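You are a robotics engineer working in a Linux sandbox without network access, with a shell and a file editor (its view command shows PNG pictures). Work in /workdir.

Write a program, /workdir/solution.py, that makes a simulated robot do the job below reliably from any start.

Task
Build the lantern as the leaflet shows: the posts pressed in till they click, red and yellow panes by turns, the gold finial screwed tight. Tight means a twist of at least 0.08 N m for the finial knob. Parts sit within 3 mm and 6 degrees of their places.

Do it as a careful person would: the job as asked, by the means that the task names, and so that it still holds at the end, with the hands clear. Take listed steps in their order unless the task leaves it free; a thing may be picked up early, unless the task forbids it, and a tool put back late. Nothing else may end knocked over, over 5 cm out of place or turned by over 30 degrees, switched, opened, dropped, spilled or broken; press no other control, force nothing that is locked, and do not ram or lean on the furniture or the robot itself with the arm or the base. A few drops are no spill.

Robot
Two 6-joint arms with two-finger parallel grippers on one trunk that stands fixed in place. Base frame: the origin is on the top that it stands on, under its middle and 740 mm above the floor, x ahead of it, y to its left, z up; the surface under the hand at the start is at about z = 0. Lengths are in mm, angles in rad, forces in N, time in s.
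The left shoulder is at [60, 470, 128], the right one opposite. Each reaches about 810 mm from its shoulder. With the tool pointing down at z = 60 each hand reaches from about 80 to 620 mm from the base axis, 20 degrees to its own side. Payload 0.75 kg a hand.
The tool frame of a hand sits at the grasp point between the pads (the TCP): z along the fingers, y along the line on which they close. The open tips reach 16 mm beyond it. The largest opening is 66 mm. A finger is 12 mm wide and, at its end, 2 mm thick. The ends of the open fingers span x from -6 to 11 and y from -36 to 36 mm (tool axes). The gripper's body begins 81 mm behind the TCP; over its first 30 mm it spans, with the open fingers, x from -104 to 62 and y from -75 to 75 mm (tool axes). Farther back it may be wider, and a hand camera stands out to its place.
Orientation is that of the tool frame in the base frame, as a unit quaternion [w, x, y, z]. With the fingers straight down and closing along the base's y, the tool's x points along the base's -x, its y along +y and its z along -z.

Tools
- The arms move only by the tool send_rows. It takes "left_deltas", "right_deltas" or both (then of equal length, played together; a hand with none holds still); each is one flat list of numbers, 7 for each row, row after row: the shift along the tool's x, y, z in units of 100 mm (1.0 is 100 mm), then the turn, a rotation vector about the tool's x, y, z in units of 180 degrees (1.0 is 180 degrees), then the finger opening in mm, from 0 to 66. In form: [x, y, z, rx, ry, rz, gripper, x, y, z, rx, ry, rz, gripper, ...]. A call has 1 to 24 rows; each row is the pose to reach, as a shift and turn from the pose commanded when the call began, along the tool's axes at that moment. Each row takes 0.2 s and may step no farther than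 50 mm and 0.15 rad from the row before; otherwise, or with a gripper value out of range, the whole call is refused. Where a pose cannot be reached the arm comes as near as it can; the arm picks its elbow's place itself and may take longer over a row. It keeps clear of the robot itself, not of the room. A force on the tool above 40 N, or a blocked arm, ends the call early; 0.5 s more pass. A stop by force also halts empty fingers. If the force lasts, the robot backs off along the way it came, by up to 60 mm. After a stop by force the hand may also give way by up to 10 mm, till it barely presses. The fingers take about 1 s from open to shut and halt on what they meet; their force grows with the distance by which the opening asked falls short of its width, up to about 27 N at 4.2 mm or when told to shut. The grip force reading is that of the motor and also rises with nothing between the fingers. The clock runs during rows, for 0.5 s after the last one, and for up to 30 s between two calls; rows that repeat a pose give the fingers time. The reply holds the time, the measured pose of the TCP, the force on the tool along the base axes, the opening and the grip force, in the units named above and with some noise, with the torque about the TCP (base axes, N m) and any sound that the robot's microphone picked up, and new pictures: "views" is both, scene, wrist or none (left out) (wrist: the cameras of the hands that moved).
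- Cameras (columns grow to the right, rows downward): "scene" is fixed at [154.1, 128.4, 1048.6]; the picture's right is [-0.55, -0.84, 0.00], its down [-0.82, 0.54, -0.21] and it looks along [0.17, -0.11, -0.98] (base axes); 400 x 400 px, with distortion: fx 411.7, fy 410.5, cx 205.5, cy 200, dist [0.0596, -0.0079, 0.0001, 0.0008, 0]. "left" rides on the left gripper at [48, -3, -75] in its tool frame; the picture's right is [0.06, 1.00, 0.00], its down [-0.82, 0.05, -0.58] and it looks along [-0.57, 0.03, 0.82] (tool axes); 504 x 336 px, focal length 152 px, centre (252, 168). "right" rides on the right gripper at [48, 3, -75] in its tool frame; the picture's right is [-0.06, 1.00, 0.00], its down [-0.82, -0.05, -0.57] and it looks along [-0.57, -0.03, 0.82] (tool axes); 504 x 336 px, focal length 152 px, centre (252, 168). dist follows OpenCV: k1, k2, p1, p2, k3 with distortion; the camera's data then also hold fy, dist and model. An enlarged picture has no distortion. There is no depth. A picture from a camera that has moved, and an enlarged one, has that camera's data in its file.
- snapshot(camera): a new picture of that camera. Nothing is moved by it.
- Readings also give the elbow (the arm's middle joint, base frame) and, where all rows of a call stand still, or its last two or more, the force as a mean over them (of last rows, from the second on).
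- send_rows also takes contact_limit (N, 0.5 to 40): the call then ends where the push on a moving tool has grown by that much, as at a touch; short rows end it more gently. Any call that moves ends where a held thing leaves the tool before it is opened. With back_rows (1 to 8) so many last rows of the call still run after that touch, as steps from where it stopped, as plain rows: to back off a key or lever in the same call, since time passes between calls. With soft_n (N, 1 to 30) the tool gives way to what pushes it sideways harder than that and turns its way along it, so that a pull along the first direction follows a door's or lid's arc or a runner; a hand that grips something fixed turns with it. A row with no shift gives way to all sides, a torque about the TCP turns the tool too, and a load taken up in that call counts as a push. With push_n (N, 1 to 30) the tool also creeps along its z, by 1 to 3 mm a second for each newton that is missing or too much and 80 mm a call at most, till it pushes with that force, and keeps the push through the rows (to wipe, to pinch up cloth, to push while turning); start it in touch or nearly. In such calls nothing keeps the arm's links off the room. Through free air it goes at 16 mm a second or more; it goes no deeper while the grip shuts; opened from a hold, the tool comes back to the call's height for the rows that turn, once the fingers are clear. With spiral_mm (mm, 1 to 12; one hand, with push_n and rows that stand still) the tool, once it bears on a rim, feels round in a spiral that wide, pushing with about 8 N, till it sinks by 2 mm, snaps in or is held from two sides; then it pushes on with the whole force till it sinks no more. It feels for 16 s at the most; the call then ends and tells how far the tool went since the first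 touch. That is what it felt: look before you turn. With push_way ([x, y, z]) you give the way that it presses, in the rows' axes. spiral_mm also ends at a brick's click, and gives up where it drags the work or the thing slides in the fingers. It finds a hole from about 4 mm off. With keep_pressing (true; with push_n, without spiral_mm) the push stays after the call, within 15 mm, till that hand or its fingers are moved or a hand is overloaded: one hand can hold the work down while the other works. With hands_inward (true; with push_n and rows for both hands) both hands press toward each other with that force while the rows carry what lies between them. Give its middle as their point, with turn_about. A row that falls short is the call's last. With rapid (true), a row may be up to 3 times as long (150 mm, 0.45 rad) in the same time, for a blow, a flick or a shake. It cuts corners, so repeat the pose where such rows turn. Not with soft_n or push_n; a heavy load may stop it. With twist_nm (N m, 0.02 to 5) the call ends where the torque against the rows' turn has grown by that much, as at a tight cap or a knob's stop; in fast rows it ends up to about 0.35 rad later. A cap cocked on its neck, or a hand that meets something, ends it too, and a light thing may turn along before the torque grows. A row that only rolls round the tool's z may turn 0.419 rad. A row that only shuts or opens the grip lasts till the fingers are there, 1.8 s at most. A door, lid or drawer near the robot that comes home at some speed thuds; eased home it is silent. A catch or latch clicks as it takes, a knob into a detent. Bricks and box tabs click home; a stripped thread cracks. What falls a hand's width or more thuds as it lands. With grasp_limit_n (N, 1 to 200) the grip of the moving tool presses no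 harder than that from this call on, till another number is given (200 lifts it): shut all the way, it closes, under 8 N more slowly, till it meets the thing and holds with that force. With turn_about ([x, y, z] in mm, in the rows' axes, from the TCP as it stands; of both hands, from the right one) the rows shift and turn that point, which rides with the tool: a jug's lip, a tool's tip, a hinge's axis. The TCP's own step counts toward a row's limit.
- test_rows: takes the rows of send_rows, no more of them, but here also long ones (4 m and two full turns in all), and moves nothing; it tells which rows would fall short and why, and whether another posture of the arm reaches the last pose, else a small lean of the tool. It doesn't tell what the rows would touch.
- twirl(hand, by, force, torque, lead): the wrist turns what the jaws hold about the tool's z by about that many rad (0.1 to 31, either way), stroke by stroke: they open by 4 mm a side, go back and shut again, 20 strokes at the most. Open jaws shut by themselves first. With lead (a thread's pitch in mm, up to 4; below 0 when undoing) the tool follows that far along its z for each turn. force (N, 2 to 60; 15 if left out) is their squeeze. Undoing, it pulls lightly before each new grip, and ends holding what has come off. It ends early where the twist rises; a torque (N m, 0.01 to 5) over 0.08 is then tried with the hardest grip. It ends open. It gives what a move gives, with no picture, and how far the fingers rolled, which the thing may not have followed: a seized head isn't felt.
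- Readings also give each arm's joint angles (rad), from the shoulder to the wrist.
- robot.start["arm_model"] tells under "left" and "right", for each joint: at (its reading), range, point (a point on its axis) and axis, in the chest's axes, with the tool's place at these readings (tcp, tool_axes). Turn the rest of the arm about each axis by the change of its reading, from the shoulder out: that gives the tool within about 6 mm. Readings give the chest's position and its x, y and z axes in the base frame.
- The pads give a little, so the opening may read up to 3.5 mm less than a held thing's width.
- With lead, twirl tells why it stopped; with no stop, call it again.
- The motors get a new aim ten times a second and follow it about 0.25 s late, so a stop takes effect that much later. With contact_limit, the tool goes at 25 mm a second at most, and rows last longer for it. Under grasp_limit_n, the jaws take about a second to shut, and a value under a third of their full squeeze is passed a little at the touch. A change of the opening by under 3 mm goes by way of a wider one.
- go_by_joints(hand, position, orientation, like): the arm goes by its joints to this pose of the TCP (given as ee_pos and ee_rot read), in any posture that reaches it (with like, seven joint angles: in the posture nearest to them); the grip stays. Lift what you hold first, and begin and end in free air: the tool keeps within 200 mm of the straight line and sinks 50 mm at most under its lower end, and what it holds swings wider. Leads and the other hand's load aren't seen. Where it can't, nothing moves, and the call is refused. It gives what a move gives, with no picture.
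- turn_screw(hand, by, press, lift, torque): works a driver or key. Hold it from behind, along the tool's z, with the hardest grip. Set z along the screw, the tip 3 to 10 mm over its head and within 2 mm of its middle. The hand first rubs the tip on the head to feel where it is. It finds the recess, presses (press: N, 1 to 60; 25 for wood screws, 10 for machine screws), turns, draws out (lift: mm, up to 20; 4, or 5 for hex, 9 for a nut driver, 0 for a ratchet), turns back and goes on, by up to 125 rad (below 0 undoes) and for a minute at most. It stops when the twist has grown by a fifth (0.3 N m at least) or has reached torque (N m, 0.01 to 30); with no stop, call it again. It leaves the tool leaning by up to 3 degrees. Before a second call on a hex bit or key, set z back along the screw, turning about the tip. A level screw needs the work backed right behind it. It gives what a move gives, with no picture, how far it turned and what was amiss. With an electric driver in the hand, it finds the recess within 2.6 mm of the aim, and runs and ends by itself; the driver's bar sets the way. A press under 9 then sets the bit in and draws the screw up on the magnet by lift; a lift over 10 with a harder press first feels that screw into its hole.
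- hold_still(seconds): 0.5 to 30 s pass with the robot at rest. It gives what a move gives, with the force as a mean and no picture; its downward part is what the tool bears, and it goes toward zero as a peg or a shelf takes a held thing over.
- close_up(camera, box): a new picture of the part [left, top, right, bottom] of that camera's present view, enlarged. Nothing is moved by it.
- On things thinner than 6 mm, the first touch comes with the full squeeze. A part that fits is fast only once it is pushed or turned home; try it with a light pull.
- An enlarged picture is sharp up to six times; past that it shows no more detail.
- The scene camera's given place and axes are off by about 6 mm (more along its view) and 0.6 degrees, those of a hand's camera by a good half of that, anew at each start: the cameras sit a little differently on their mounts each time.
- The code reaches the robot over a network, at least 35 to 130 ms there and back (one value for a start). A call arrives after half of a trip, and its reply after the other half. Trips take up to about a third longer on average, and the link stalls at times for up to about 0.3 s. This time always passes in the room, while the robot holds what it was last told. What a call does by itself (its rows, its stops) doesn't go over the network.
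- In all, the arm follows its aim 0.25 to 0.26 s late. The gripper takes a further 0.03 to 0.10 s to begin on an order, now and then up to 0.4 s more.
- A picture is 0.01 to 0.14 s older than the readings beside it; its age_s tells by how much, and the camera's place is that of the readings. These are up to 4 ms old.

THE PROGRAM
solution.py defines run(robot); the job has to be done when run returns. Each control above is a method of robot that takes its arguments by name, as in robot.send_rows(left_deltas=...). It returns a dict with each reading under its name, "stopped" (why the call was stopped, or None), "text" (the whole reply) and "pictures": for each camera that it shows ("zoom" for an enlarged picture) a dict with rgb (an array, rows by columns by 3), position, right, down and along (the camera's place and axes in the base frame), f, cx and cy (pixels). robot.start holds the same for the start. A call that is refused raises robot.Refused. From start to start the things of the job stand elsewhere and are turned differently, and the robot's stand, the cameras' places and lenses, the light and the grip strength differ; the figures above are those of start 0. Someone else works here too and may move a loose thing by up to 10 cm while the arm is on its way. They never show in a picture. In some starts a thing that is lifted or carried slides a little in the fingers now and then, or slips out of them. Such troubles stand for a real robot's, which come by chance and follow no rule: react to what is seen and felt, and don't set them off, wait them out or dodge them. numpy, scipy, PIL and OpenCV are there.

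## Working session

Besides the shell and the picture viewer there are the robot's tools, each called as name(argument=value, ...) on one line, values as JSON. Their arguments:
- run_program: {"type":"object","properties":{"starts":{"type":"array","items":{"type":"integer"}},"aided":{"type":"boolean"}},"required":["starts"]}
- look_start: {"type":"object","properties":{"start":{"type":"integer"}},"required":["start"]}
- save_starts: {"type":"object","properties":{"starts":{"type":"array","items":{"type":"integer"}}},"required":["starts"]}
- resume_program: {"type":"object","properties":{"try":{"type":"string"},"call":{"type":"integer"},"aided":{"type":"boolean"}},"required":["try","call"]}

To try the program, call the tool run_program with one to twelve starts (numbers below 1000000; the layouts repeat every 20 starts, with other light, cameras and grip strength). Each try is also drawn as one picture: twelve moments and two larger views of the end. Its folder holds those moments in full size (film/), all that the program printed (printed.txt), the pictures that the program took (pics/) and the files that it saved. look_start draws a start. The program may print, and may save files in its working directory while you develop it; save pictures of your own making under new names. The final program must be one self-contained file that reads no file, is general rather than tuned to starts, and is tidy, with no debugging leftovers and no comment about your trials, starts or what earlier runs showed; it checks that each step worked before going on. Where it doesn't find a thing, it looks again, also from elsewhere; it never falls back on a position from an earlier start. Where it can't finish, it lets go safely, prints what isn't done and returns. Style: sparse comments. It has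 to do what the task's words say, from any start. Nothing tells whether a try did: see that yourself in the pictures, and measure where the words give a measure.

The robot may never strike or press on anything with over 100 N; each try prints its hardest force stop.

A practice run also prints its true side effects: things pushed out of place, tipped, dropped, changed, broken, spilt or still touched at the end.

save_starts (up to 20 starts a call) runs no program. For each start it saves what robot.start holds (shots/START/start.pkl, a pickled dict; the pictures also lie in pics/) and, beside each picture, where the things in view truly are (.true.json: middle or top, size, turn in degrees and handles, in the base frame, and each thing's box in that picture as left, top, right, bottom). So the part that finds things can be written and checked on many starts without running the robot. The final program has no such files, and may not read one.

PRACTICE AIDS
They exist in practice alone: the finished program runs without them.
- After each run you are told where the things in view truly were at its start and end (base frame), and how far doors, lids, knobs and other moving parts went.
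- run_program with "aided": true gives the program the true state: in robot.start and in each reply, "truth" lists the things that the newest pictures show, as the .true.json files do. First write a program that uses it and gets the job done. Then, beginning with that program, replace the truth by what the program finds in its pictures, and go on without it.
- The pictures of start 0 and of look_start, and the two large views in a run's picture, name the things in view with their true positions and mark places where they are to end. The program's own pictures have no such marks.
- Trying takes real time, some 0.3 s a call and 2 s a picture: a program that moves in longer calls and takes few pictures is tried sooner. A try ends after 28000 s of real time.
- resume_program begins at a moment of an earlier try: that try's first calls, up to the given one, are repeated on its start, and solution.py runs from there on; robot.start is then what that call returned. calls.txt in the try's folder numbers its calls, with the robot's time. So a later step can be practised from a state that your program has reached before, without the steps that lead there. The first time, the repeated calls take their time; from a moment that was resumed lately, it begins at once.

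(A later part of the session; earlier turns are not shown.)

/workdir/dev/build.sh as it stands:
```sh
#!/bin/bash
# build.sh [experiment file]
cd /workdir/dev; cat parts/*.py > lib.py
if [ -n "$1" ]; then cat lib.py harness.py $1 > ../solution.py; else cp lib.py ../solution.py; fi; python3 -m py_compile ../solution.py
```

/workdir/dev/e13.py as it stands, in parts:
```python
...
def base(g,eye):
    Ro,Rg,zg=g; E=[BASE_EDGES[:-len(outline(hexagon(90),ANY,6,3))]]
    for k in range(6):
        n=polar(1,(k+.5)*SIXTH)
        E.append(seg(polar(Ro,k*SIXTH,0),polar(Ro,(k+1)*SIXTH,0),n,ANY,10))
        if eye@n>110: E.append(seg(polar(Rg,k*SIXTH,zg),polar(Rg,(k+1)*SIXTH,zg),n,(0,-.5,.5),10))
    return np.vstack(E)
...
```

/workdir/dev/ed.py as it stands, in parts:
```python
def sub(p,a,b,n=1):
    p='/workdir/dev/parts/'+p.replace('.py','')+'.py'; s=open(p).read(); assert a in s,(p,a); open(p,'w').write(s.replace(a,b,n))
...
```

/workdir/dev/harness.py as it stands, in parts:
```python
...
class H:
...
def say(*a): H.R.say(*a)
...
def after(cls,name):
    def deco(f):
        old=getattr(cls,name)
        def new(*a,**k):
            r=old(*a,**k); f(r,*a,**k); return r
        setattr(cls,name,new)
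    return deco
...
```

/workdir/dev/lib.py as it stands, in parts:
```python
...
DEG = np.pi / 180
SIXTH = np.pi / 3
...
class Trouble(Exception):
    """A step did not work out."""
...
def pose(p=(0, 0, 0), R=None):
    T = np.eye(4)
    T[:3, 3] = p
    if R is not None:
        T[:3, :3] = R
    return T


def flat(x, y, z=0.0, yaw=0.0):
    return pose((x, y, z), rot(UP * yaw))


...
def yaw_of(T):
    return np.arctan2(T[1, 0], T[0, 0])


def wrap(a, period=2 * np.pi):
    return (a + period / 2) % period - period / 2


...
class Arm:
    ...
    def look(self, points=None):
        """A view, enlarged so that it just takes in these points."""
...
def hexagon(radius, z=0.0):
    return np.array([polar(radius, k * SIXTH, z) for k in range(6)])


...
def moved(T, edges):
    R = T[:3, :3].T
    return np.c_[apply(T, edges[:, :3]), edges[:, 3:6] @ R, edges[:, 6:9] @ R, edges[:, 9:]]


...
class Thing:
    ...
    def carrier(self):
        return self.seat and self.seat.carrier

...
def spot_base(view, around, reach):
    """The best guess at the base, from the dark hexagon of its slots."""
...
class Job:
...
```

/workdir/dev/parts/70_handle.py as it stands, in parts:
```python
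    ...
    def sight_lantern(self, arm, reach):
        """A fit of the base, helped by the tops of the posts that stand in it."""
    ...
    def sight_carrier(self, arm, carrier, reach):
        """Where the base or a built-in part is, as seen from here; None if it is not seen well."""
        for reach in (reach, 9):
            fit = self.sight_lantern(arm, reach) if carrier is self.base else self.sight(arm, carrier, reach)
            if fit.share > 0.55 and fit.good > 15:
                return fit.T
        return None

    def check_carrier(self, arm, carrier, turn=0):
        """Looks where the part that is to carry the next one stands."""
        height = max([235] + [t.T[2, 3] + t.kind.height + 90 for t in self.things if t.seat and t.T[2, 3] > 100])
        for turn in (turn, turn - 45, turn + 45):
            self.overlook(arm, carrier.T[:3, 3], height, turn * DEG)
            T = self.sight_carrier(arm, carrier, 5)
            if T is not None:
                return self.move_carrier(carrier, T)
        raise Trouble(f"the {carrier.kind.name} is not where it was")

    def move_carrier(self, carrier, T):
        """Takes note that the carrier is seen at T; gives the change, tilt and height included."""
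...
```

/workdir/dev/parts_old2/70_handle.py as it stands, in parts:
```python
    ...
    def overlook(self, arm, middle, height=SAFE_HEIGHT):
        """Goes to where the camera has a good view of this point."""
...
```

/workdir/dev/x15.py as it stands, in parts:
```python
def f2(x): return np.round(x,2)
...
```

```bash
cd /workdir/dev && cat parts/00_head.py parts/10_arm.py
```

```text
"""Builds the New Year lantern: candle, posts, panes, frame, roof, finial.

Lengths are in mm, angles in rad, poses are 4 x 4 matrices in the base frame.
"""
import copy

import cv2
import numpy as np
from scipy.ndimage import binary_opening, gaussian_filter1d, maximum_filter1d
from scipy.optimize import least_squares
from scipy.sparse.csgraph import dijkstra
from scipy.spatial.transform import Rotation

DEG = np.pi / 180
SIXTH = np.pi / 3
UP = np.array([0.0, 0.0, 1.0])


class Trouble(Exception):
    """A step did not work out."""


# ---------------------------------------------------------------- poses

def rot(v):
    return cv2.Rodrigues(np.array(v, float))[0]


def rotvec(R):
    return Rotation.from_matrix(R).as_rotvec()


def pose(p=(0, 0, 0), R=None):
    T = np.eye(4)
    T[:3, 3] = p
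    if R is not None:
        T[:3, :3] = R
    return T


def flat(x, y, z=0.0, yaw=0.0):
    return pose((x, y, z), rot(UP * yaw))


def inv(T):
    return pose(-T[:3, :3].T @ T[:3, 3], T[:3, :3].T)


def step(x):
    return pose(x[:3], rot(x[3:]))


def gap_between(A, B):
    """Shift and turn from pose A to pose B, along A's axes."""
    D = inv(A) @ B
    return np.r_[D[:3, 3], rotvec(D[:3, :3])]


def carried(T):
    """The matrix that gives a small shift and turn of frame T as one of its parent frame."""
    R = T[:3, :3]
    return np.block([[R, np.cross(T[:3, 3], R.T).T], [np.zeros((3, 3)), R]])


def apply(T, P):
    return np.asarray(P, float) @ T[:3, :3].T + T[:3, 3]


def raised(T, dz):
    return pose(UP * dz) @ T


def yaw_of(T):
    return np.arctan2(T[1, 0], T[0, 0])


def wrap(a, period=2 * np.pi):
    return (a + period / 2) % period - period / 2


def polar(r, a, z=0.0):
    return np.array([r * np.cos(a), r * np.sin(a), z])


def pointing(p, heading, lean=0.0):
    """Tool pose whose camera looks toward `heading`, the fingers leaning that way."""
    return pose(p, rot(UP * heading) @ np.diag([-1.0, 1, -1]) @ rot((0, -lean, 0)))


def norm(v):
    return np.linalg.norm(v, axis=-1)


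# ---------------------------------------------------------------- arms

JOINTS = [0, 1, 3, 4, 5, 6]
STIFFNESS = np.array([43, 265, 227, 78, 37, 10.4])
FRICTION = np.array([2.2, 5.6, 8.3, 2.7, 2.7, 2.0]) * 1e-3
MASSES = np.array([0.56, 0.69, 0.02, 0.05])
FULL_OPEN = 66.0
PADS = np.array([3.0, 0.0, 10.0])
FINGER = np.array([(8.2, 0, 18), (-1.7, 0, 18), (-1.7, 2, 18), (8.2, 2, 18),
                   (26, 6, -60), (-30, 6, -60), (-30, 36, -60), (26, 36, -60)])
FINGER_MARK = 128


class Arm:
    """One arm: its kinematics as read, its calibration, and a servo for its soft joints."""

    def __init__(self, robot, hand):
        self.robot, self.hand = robot, hand
        start = robot.start
        model = start["arm_model"][hand]
        chest = np.array(start[hand + "_ee_pos"]) - model["tcp"]
        self.at = np.array(model["at"])[JOINTS]
        self.limits = np.array(model["range"])[JOINTS] + (0.08, -0.08)
        self.limits[2, 0] = 0.25
        self.points = np.array(model["point"])[JOINTS] + chest
        self.axes = np.array(model["axis"])[JOINTS]
        self.axes /= norm(self.axes)[:, None]
        self.cross = np.array([np.cross(np.eye(3), a) for a in self.axes])
        self.home = pose(model["tcp"] + chest,
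                         Rotation.from_matrix(np.array(model["tool_axes"]).T).as_matrix())
        self.shoulder = self.points[1]
        self.side = np.sign(self.shoulder[1])
        self.lens_data = start["pictures"][hand]
        self.mount = inv(self.home) @ camera_pose(self.lens_data)
        self.lens = self.mount.copy()
        self.error = np.zeros(15)
        self.grip = FULL_OPEN
        self.load = self.hold = self.first_hold = None
        self.table = None
        self.heard = ""
        self.take_in(start)
        self.lose_aim()

    def links(self, q):
        """Each link's displacement from the model's posture; q may be a stack."""
        turn = (q - self.at)[..., None, None]
        R = np.eye(3) + np.sin(turn) * self.cross + (1 - np.cos(turn)) * (self.cross @ self.cross)
        T = np.zeros(R.shape[:-2] + (4, 4))
        T[..., :3, :3] = R
        T[..., :3, 3] = self.points - (R @ self.points[..., None])[..., 0]
        T[..., 3, 3] = 1
        for i in range(1, 6):
            T[..., i, :, :] = T[..., i - 1, :, :] @ T[..., i, :, :]
        return T

    def read_pose(self, q):
        return self.links(q)[..., 5, :, :] @ self.home

    def camera(self, q, error=None):
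        e = self.error if error is None else error
        return pose(e[12:]) @ self.read_pose(q + e[:6]) @ self.mount @ step(e[6:12])

    def tool(self, q=None):
        """Where the fingers truly are."""
        return self.camera(self.q if q is None else q) @ inv(self.lens)

    def screws(self, q):
        T = self.links(q)
        points = (T[:, :3, :3] @ self.points[..., None])[..., 0] + T[:, :3, 3]
        return points, (T[:, :3, :3] @ self.axes[..., None])[..., 0]

    def jacobian(self, q, point):
        points, axes = self.screws(q)
        return np.c_[np.cross(axes, point - points), axes].T

    def solve(self, forward, T, q):
        for _ in range(25):
            F = forward(q)
            miss = np.r_[T[:3, 3] - F[:3, 3], 200 * rotvec(T[:3, :3] @ F[:3, :3].T)]
            if norm(miss) < 0.01:
                return q
            J = self.jacobian(q, F[:3, 3]) * np.repeat([1, 200], 3)[:, None]
            dq = np.linalg.solve(J.T @ J + np.eye(6), J.T @ miss)
            q = q + dq * min(1, 0.6 / abs(dq).max())
            q[2] = max(q[2], 0.04)
        return None

    def heading(self, p):
        return np.arctan2(p[1] - self.shoulder[1], p[0] - self.shoulder[0])

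    def reach(self, T, near=None):
        """Joint angles that put the fingers at T, or None."""
        wrist = apply(T, (0, 0, -norm(self.points[4] - self.home[:3, 3])))
        span = norm(self.points[2] - self.shoulder) + norm(self.points[4] - self.points[2])
        if norm(wrist - self.shoulder) > span + 10:
            return None
        if near is None:
            heading = self.heading(wrist)
            roll = wrap(np.arctan2(-T[0, 1], T[1, 1]) - heading) * self.side
            near = np.array([-heading * self.side, 0.4, 1.1, 0, 1.4, roll])
        q = self.solve(self.tool, T, near)
        if q is None or (q < self.limits[:, 0]).any() or (q > self.limits[:, 1]).any():
            return None
        return q

    def weight_levers(self, q):
        points, axes = self.screws(q)
        hand = apply(self.read_pose(q), [(0, 0, 0), (-100, 0, 0)])
        lever = [np.cross(axes, c - points)[:, 2] * (np.arange(6) <= last)
                 for c, last in zip((points[2], points[4], *hand), (1, 3, 5, 5))]
        return np.array(lever).T * 9.81e-3

    def sag(self, q):
        """How far the joints' aims lie from q when they just carry the arm."""
        return self.weight_levers(q) @ MASSES / STIFFNESS + (0, -0.0018, 0, 0, 0.001, 0)

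    def band(self, q):
        """How far an aim may lead a joint before friction lets it go."""
        return FRICTION + (0, 0.48 * abs(self.sag(q)[1]), 0, 0, 0, 0)

    def take_in(self, reply):
        self.q = np.array(reply[self.hand + "_joint angles"])[JOINTS]
        self.gap = reply[self.hand + "_finger_gap"]
        self.sharpen(np.zeros(3), reply[self.hand + "_ee_pos"])
        self.heard += str(reply.get("heard", ""))

    def sharpen(self, point, read):
        """Refines the rounded joint angles by the read place of a point of the tool."""
        place = apply(self.read_pose(self.q), point)
        J = self.jacobian(self.q, place)[:3]
        self.q = self.q + J.T @ np.linalg.solve(J @ J.T + 4e4 * np.eye(3), read - place)

    def call(self, tool, **arguments):
        try:
            reply = getattr(self.robot, tool)(**arguments)
        except self.robot.Refused as refusal:
            raise Trouble(f"{tool} refused: {refusal}")
        self.take_in(reply)
        return reply

    def lose_aim(self):
        self.aim = self.read_pose(self.q + self.sag(self.q))

    def fix_aim(self):
        """Gives an absolute aim, from which the relative rows are then counted."""
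        x, y, z, w = Rotation.from_matrix(self.aim[:3, :3]).as_quat()
        self.call("go_by_joints", hand=self.hand, position=self.aim[:3, 3].tolist(),
                  orientation=[w, x, y, z], like=np.insert(self.q, 2, 0).tolist())

    def send(self, aims, grip=None, **options):
        """Sends joint aims as rows; raises Trouble if the robot stops."""
        self.grip = self.grip if grip is None else grip
        todo = list(self.read_pose(np.array(aims)))
        while todo:
            rows, last = [], self.aim
            while todo and len(rows) < 24:
                d = gap_between(last, todo[0])
                n = int(max(norm(d[:3]) / 48, norm(d[3:]) / 0.145)) + 1
                last = last @ step(d / n) if n > 1 else todo.pop(0)
                d = gap_between(self.aim, last)
                rows.append([*d[:3] / 100, *d[3:] / np.pi, self.grip])
            reply = self.call("send_rows", **{self.hand + "_deltas": np.ravel(rows).tolist()}, **options)
            self.aim = last
            if reply["stopped"] or "out of reach" in reply["text"]:
                self.lose_aim()
            if reply["stopped"]:
                raise Trouble(f"{self.hand} arm stopped: {reply['stopped']}")

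    def follow(self, path, grip=None, **options):
        """Runs through the joint path, leading each joint by its sag and friction."""
        moves = np.diff([self.q, *path], axis=0)
        ways = np.sign(moves) * (abs(moves) > 1e-4)
        ways[:, abs(moves).sum(0) < 4e-4] = 0
        aims = [q + self.sag(q) + self.band(q) * way
                for q, way in zip([self.q, *path], [0.85 * ways[0], *ways])]
        self.send(aims + [aims[-1]] * 2 + [path[-1] + self.sag(path[-1])], grip, **options)

    def give(self, q, point, force):
        """How far the joints' aims must lead q for this point of the tool to exert the force."""
        J = self.jacobian(q, apply(self.tool(q), point))[:3]
        return J.T @ force / 1000 / STIFFNESS

    def press(self, T, point, force, rows=4):
        """Moves to T and then bears straight down with this force, in N, at the point."""
        path = self.line(T, 3)
        q = path[-1]
        lead = self.sag(q) + self.band(q) * (0, 1, 0, 0, 0, 0)
        load = self.give(q, point, -UP * force)
        self.send([p + lead for p in path] + [q + lead + load * min(k / rows, 1) for k in range(1, rows + 3)])

    def relax(self, grip=None, **options):
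        self.send([self.q + self.sag(self.q)], grip, **options)

    def settle(self, q, point, within, tries=6, across=None):
        """Nudges the lighter joints till this point of the tool is where q puts it, seen from above."""
        goal = apply(self.tool(q), point)
        lead, rest = np.zeros(6), self.q
        for _ in range(tries):
            miss = (goal - apply(self.tool(), point))[:2]
            if across is not None:
                miss = across * (across @ miss)
            if norm(miss) < within:
                break
            J = self.jacobian(self.q, goal)[:2][:, [0, 4]]
            dq = np.zeros(6)
            dq[[0, 4]] = np.linalg.solve(J, miss)
            dq[[0, 4]] *= abs(dq[[0, 4]]) * norm(J.T) > 0.5 * within
            target = np.where([1, 0, 0, 0, 1, 0], self.q + dq, rest)
            self.send([target + self.sag(q) + lead + 0.8 * self.band(q) * np.sign(dq)])
            lead += 0.6 * (target - self.q) * (dq != 0)

    def strain(self, tools):
        """How awkward each of these tool poses is for the arm."""
        wrist = tools[..., :3, 3] - 200 * tools[..., :3, 2] - self.shoulder
        heading = np.arctan2(wrist[..., 1], wrist[..., 0])
        roll = wrap(np.arctan2(-tools[..., 0, 1], tools[..., 1, 1]) - heading)
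        aside = tools[..., 1, 2] * np.cos(heading) - tools[..., 0, 2] * np.sin(heading)
        cost = (np.maximum(norm(wrist) - 555, 0) / 25) ** 2 + 0.25 * roll ** 2 + 3 * aside ** 2
        return np.where((norm(wrist) < 599) & (abs(roll) < 2.7), cost, np.inf)

    def spaced(self, corners, pace):
        """Rows along a joint path with these corners, easing in and out of each leg."""
        path = []
        for a, b in zip(corners, corners[1:]):
            probes = self.read_pose(np.linspace(a, b, 5))[:, :3, 3]
            n = int(max(norm(np.diff(probes, axis=0)).sum() / pace, abs(b - a).max() / 0.11)) + 1
            rates = np.minimum(np.minimum(np.arange(1, n + 3), np.arange(n + 2, 0, -1)), 2.5)
            path += [a + (b - a) * s for s in np.cumsum(rates) / rates.sum()]
        return path

    def line(self, T, pace):
        """Joint path on the straight line from here to T."""
        here, q, path = self.tool(), self.q, []
        d = gap_between(here, T)
        n = int(max(norm(d[:3]) / pace, norm(d[3:]) * 150 / pace)) + 1
        for k in range(1, n + 1):
            q = self.solve(self.tool, here @ step(d * k / n), q)
            if q is None:
                raise Trouble(f"out of the {self.hand} arm's reach")
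            path.append(q)
        return path

    def glide(self, T, pace=10.0, **options):
        self.follow(self.line(T, pace), **options)

    def set_grip(self, *grips, **options):
        self.grip = grips[-1]
        rows = [value for grip in grips for value in (0, 0, 0, 0, 0, 0, grip)]
        self.call("send_rows", **{self.hand + "_deltas": rows}, **options)

    def roll(self, by, pace=0.4, **options):
        """Turns the wrist alone; gives whether it was stopped, and the twist that it bears."""
        n = int(abs(by) / pace) + 1
        rows = [[0, 0, 0, 0, 0, by * min(k / n, 1) / np.pi, self.grip] for k in range(1, n + 3)]
        reply = self.call("send_rows", **{self.hand + "_deltas": np.ravel(rows).tolist()}, **options)
        self.aim = self.aim @ flat(0, 0, 0, by)
        if reply["stopped"]:
            self.lose_aim()
        return bool(reply["stopped"]), -self.tool()[:3, 2] @ reply[self.hand + "_torque"]

    def grips(self, kind):
        return max(kind.width - 4.5, kind.width / 2) < self.gap < kind.width + 2

    def held(self):
        return self.tool() @ self.hold

    def look(self, points=None):
        """A view, enlarged so that it just takes in these points."""
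        if points is None:
            picture = self.robot.snapshot(camera=self.hand)["pictures"][self.hand]
        else:
            picture = self.robot.close_up(camera=self.hand, box=self.box_around(points))["pictures"]["zoom"]
        self.sharpen(self.mount[:3, 3], picture["position"])
        view = View(picture, self.camera(self.q), self.tool())
        view.q, view.table = self.q, self.table
        for side in (1, -1):
            view.cover(apply(view.tool, (FINGER + (0, self.gap / 2, 0)) * (1, side, 1)), FINGER_MARK)
        view.cover(apply(view.tool, rectangle(10, 75, -62) - (10, 0, 0)))
        if self.load:
            self.load.T = self.held()
        return view

    def box_around(self, points):
        whole = self.lens_data
        X = apply(inv(self.camera(self.q)), points)
        X = X[X[:, 2] > 10]
        size = np.array(whole["rgb"].shape[1::-1])
        low, high = np.zeros(2), size
        if len(X):
            uv = np.clip((whole["cx"], whole["cy"]) + whole["f"] * X[:, :2] / X[:, 2:], 0, size)
            low, high = uv.min(0), uv.max(0)
        span = size * np.clip(np.ceil(((high - low) / size).max() * 168), 28, 160) / 168
        corner = np.clip((low + high - span) / 2, 0, size - span).round()
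        return [int(round(v)) for v in (*corner, *(corner + span))]


def camera_pose(picture):
    R = np.array([picture["right"], picture["down"], picture["along"]]).T
    return pose(picture["position"], Rotation.from_matrix(R).as_matrix())
```

```bash
cd /workdir/dev && cp -r parts parts_031 && cat > e44.py <<'EOF'
from ed import *
sub('parts/70_handle.py','''        for turn in (turn, turn - 45, turn + 45):
            self.overlook(arm, carrier.T[:3, 3], height, turn * DEG)
            T = self.sight_carrier(arm, carrier, 5)
            if T is not None:
                return self.move_carrier(carrier, T)
        raise Trouble(f"the {carrier.kind.name} is not where it was")
''','''        for attempt, aside in enumerate((0, -45, 45, 0, -45, 45)):
            self.overlook(arm, carrier.T[:3, 3], height, (turn + aside) * DEG)
            if attempt > 2:
                self.trace_base(arm)
            T = self.sight_carrier(arm, carrier, 5)
            if T is not None:
                return self.move_carrier(carrier, T)
        raise Trouble(f"the {carrier.kind.name} is not where it was")

    def trace_base(self, arm):
        """Looks for the base farther off, in case it has been moved."""
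        middle, yaw = self.base.T[:3, 3], yaw_of(self.base.T)
        view = arm.look(middle + hexagon(200))
        rough = spot_base(view, middle, 110)
        self.move_carrier(self.base, flat(*rough[:3, 3], yaw + wrap(yaw_of(rough) - yaw, SIXTH)))
        fit = self.sight_lantern(arm, 9)
        self.move_carrier(self.base, fit.T if fit.share > 0.6 and fit.good > 60 else flat(*middle, yaw))
''')
EOF
cat ed.py; python3 e44.py; ./build.sh x15.py; ls /workdir; ls /workdir/runs 2>/dev/null | tail -5; cat tools.py logger.py v1.py
```

```text
def sub(p,a,b,n=1):
    p='/workdir/dev/parts/'+p.replace('.py','')+'.py'; s=open(p).read(); assert a in s,(p,a); open(p,'w').write(s.replace(a,b,n))
def cut(p,a,b,new):
    p='/workdir/dev/parts/'+p.replace('.py','')+'.py'; s=open(p).read(); i=s.index(a); j=s.index(b,i) if b else len(s); open(p,'w').write(s[:i]+new+s[j:])
__pycache__
dev
pics
runs
shots
solution.py
start0
034_start53
035_start53
036_start53
037_start53
038_start50
import pickle, types, numpy as np, copy, cv2
NAMES=('Job','Arm','Thing','View','Fit','Sight','Seat','Survey','Lantern')
def dump(o,f):
    class P(pickle.Pickler):
        def persistent_id(s,x):
            n=type(x).__name__
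            if n=='Proxy': return ('robot',)
            if n=='Kind': return ('kind',x.name)
            if isinstance(x,(type,types.FunctionType)) and x.__name__ in NAMES: return ('name',x.__name__)
    P(f).dump(o)
def undump(G,f,R=None):
    class U(pickle.Unpickler):
        def persistent_load(s,p):
            if p[0]=='robot': return R
            if p[0]=='kind': return [v for v in G.values() if type(v).__name__=='Kind' and v.name==p[1]][0]
            return G[p[1]]
    return U(f).load()
def stream(G,path):
    f=open(path,'rb')
    while True:
        try: yield undump(G,f)
        except EOFError: return
def store(job,name,n):
    with open(f'cp_{name}.pkl','wb') as f: dump((job,n),f)
def restore(G,path,R): return undump(G,open(path,'rb'),R)
def slim(G):
    View=G['View']
    def get(s):
        d={k:(v if k!='arm' else getattr(v,'hand',v)) for k,v in s.__dict__.items() if k not in('light','tints')}
        for k in('rgb','covered'): d[k]=cv2.imencode('.png',d[k],[cv2.IMWRITE_PNG_COMPRESSION,1])[1].tobytes()
        return d
    def put(s,d):
        for k in('rgb','covered'):
            if isinstance(d[k],bytes): d[k]=cv2.imdecode(np.frombuffer(d[k],np.uint8),-1)
        s.__dict__.update(d)
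        if 'light' not in vars(View): s.light=(s.rgb.astype(np.float32)/255)**2.2
    View.__getstate__=get; View.__setstate__=put
import pickle, time, numpy as np, cv2, tools
class Proxy:
    def __init__(s,robot):
        s._r=robot; s.start=robot.start; s.Refused=robot.Refused; s.t0=time.time(); s.offset=0; s.n=0; s.last=robot.start; s.truth=[]
        s._log=open('log.pkl','wb'); s._notes=open('notes.pkl','wb'); s._trace=open('trace.txt','w'); s._put('start',{},robot.start)
    def _put(s,n,k,r):
        pickle.dump((n,k,{a:b for a,b in r.items() if a!='pictures'}),s._log); s._log.flush()
    def __getattr__(s,n):
        f=getattr(s._r,n)
        def g(**k):
            s.n+=1
            r=f(**k); s._put(n,k,r)
            if 'time' in r: s.last=r
            if r.get('truth'): s.truth=r['truth'] if isinstance(r['truth'],list) else r['truth'].get('things',r['truth'])
            if r.get('heard') or r.get('stopped'): s.say('   <%s>'%n,r.get('heard') or '',(r.get('stopped') or '')[:150])
            return r
        return g
    def calls(s): return s.n+s.offset
    def say(s,*a): print('[%d %.0fs]'%(s.calls(),s.last.get('time',0)),*a,file=s._trace,flush=True)
    def note(s,*a): tools.dump((s.calls(),)+a,s._notes); s._notes.flush()
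    def save(s): s.say('real time',round(time.time()-s.t0),'cpu',round(time.process_time()))
from dbg import *
import sys
run=sys.argv[1]; a,b=int(sys.argv[2]),int(sys.argv[3]); key=sys.argv[4] if len(sys.argv)>4 else ''
ims=[]; seen=None
for n in notes(run):
    if n[1]=='fit' and a<=n[0]<=b and key in n[2] and n[0]!=seen:
        seen=n[0]; ims.append(overlay(n[3],n[4],f'{n[0]} {n[2]} {n[7]:.2f} {n[8]}'))
    if n[0]>b: break
mont(ims[:12],3)Traceback (most recent call last):
  File "/workdir/dev/e44.py", line 2, in <module>
    sub('parts/70_handle.py','''        for turn in (turn, turn - 45, turn + 45):
    ~~~^^^^^^^^^^^^^^^^^^^^^^^^^^^^^^^^^^^^^^^^^^^^^^^^^^^^^^^^^^^^^^^^^^^^^^^^^^
                self.overlook(arm, carrier.T[:3, 3], height, turn * DEG)
                ^^^^^^^^^^^^^^^^^^^^^^^^^^^^^^^^^^^^^^^^^^^^^^^^^^^^^^^^
    ...<20 lines>...
            self.move_carrier(self.base, fit.T if fit.share > 0.6 and fit.good > 60 else flat(*middle, yaw))
            ^^^^^^^^^^^^^^^^^^^^^^^^^^^^^^^^^^^^^^^^^^^^^^^^^^^^^^^^^^^^^^^^^^^^^^^^^^^^^^^^^^^^^^^^^^^^^^^^
    ''')
    ^^^^
  File "/workdir/dev/ed.py", line 2, in sub
    p='/workdir/dev/parts/'+p.replace('.py','')+'.py'; s=open(p).read(); assert a in s,(p,a); open(p,'w').write(s.replace(a,b,n))
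                                                         ~~~~^^^
FileNotFoundError: [Errno 2] No such file or directory: '/workdir/dev/parts/parts/70_handle.py'
```

```bash
cd /workdir/dev && sed -i "s#'parts/70_handle.py'#'70_handle'#" e44.py && python3 e44.py && cp x15.py x20.py && cat >> x20.py <<'EOF'
_cc=Job.check_carrier
FAKED=set()
def check_carrier(job,arm,carrier,turn=0):
    n=sum(t.placed for t in job.things); key=int(abs(H.R.start['left_ee_pos'][0])*10)%4
    if n=={0:13,1:14,2:15}.get(key) and not FAKED:
        FAKED.add(n); say('FAKE shift of the base',n,f2(job.base.T[:3,3]))
        job.move_carrier(job.base,pose((35,-30,0))@job.base.T)
    return _cc(job,arm,carrier,turn)
Job.check_carrier=check_carrier
@after(Job,'trace_base')
def _(r,job,arm): say('trace_base',f2(job.base.T[:3,3]),yaw_of(job.base.T)/DEG)
EOF
./build.sh x20.py
```

```text
(no output)
```

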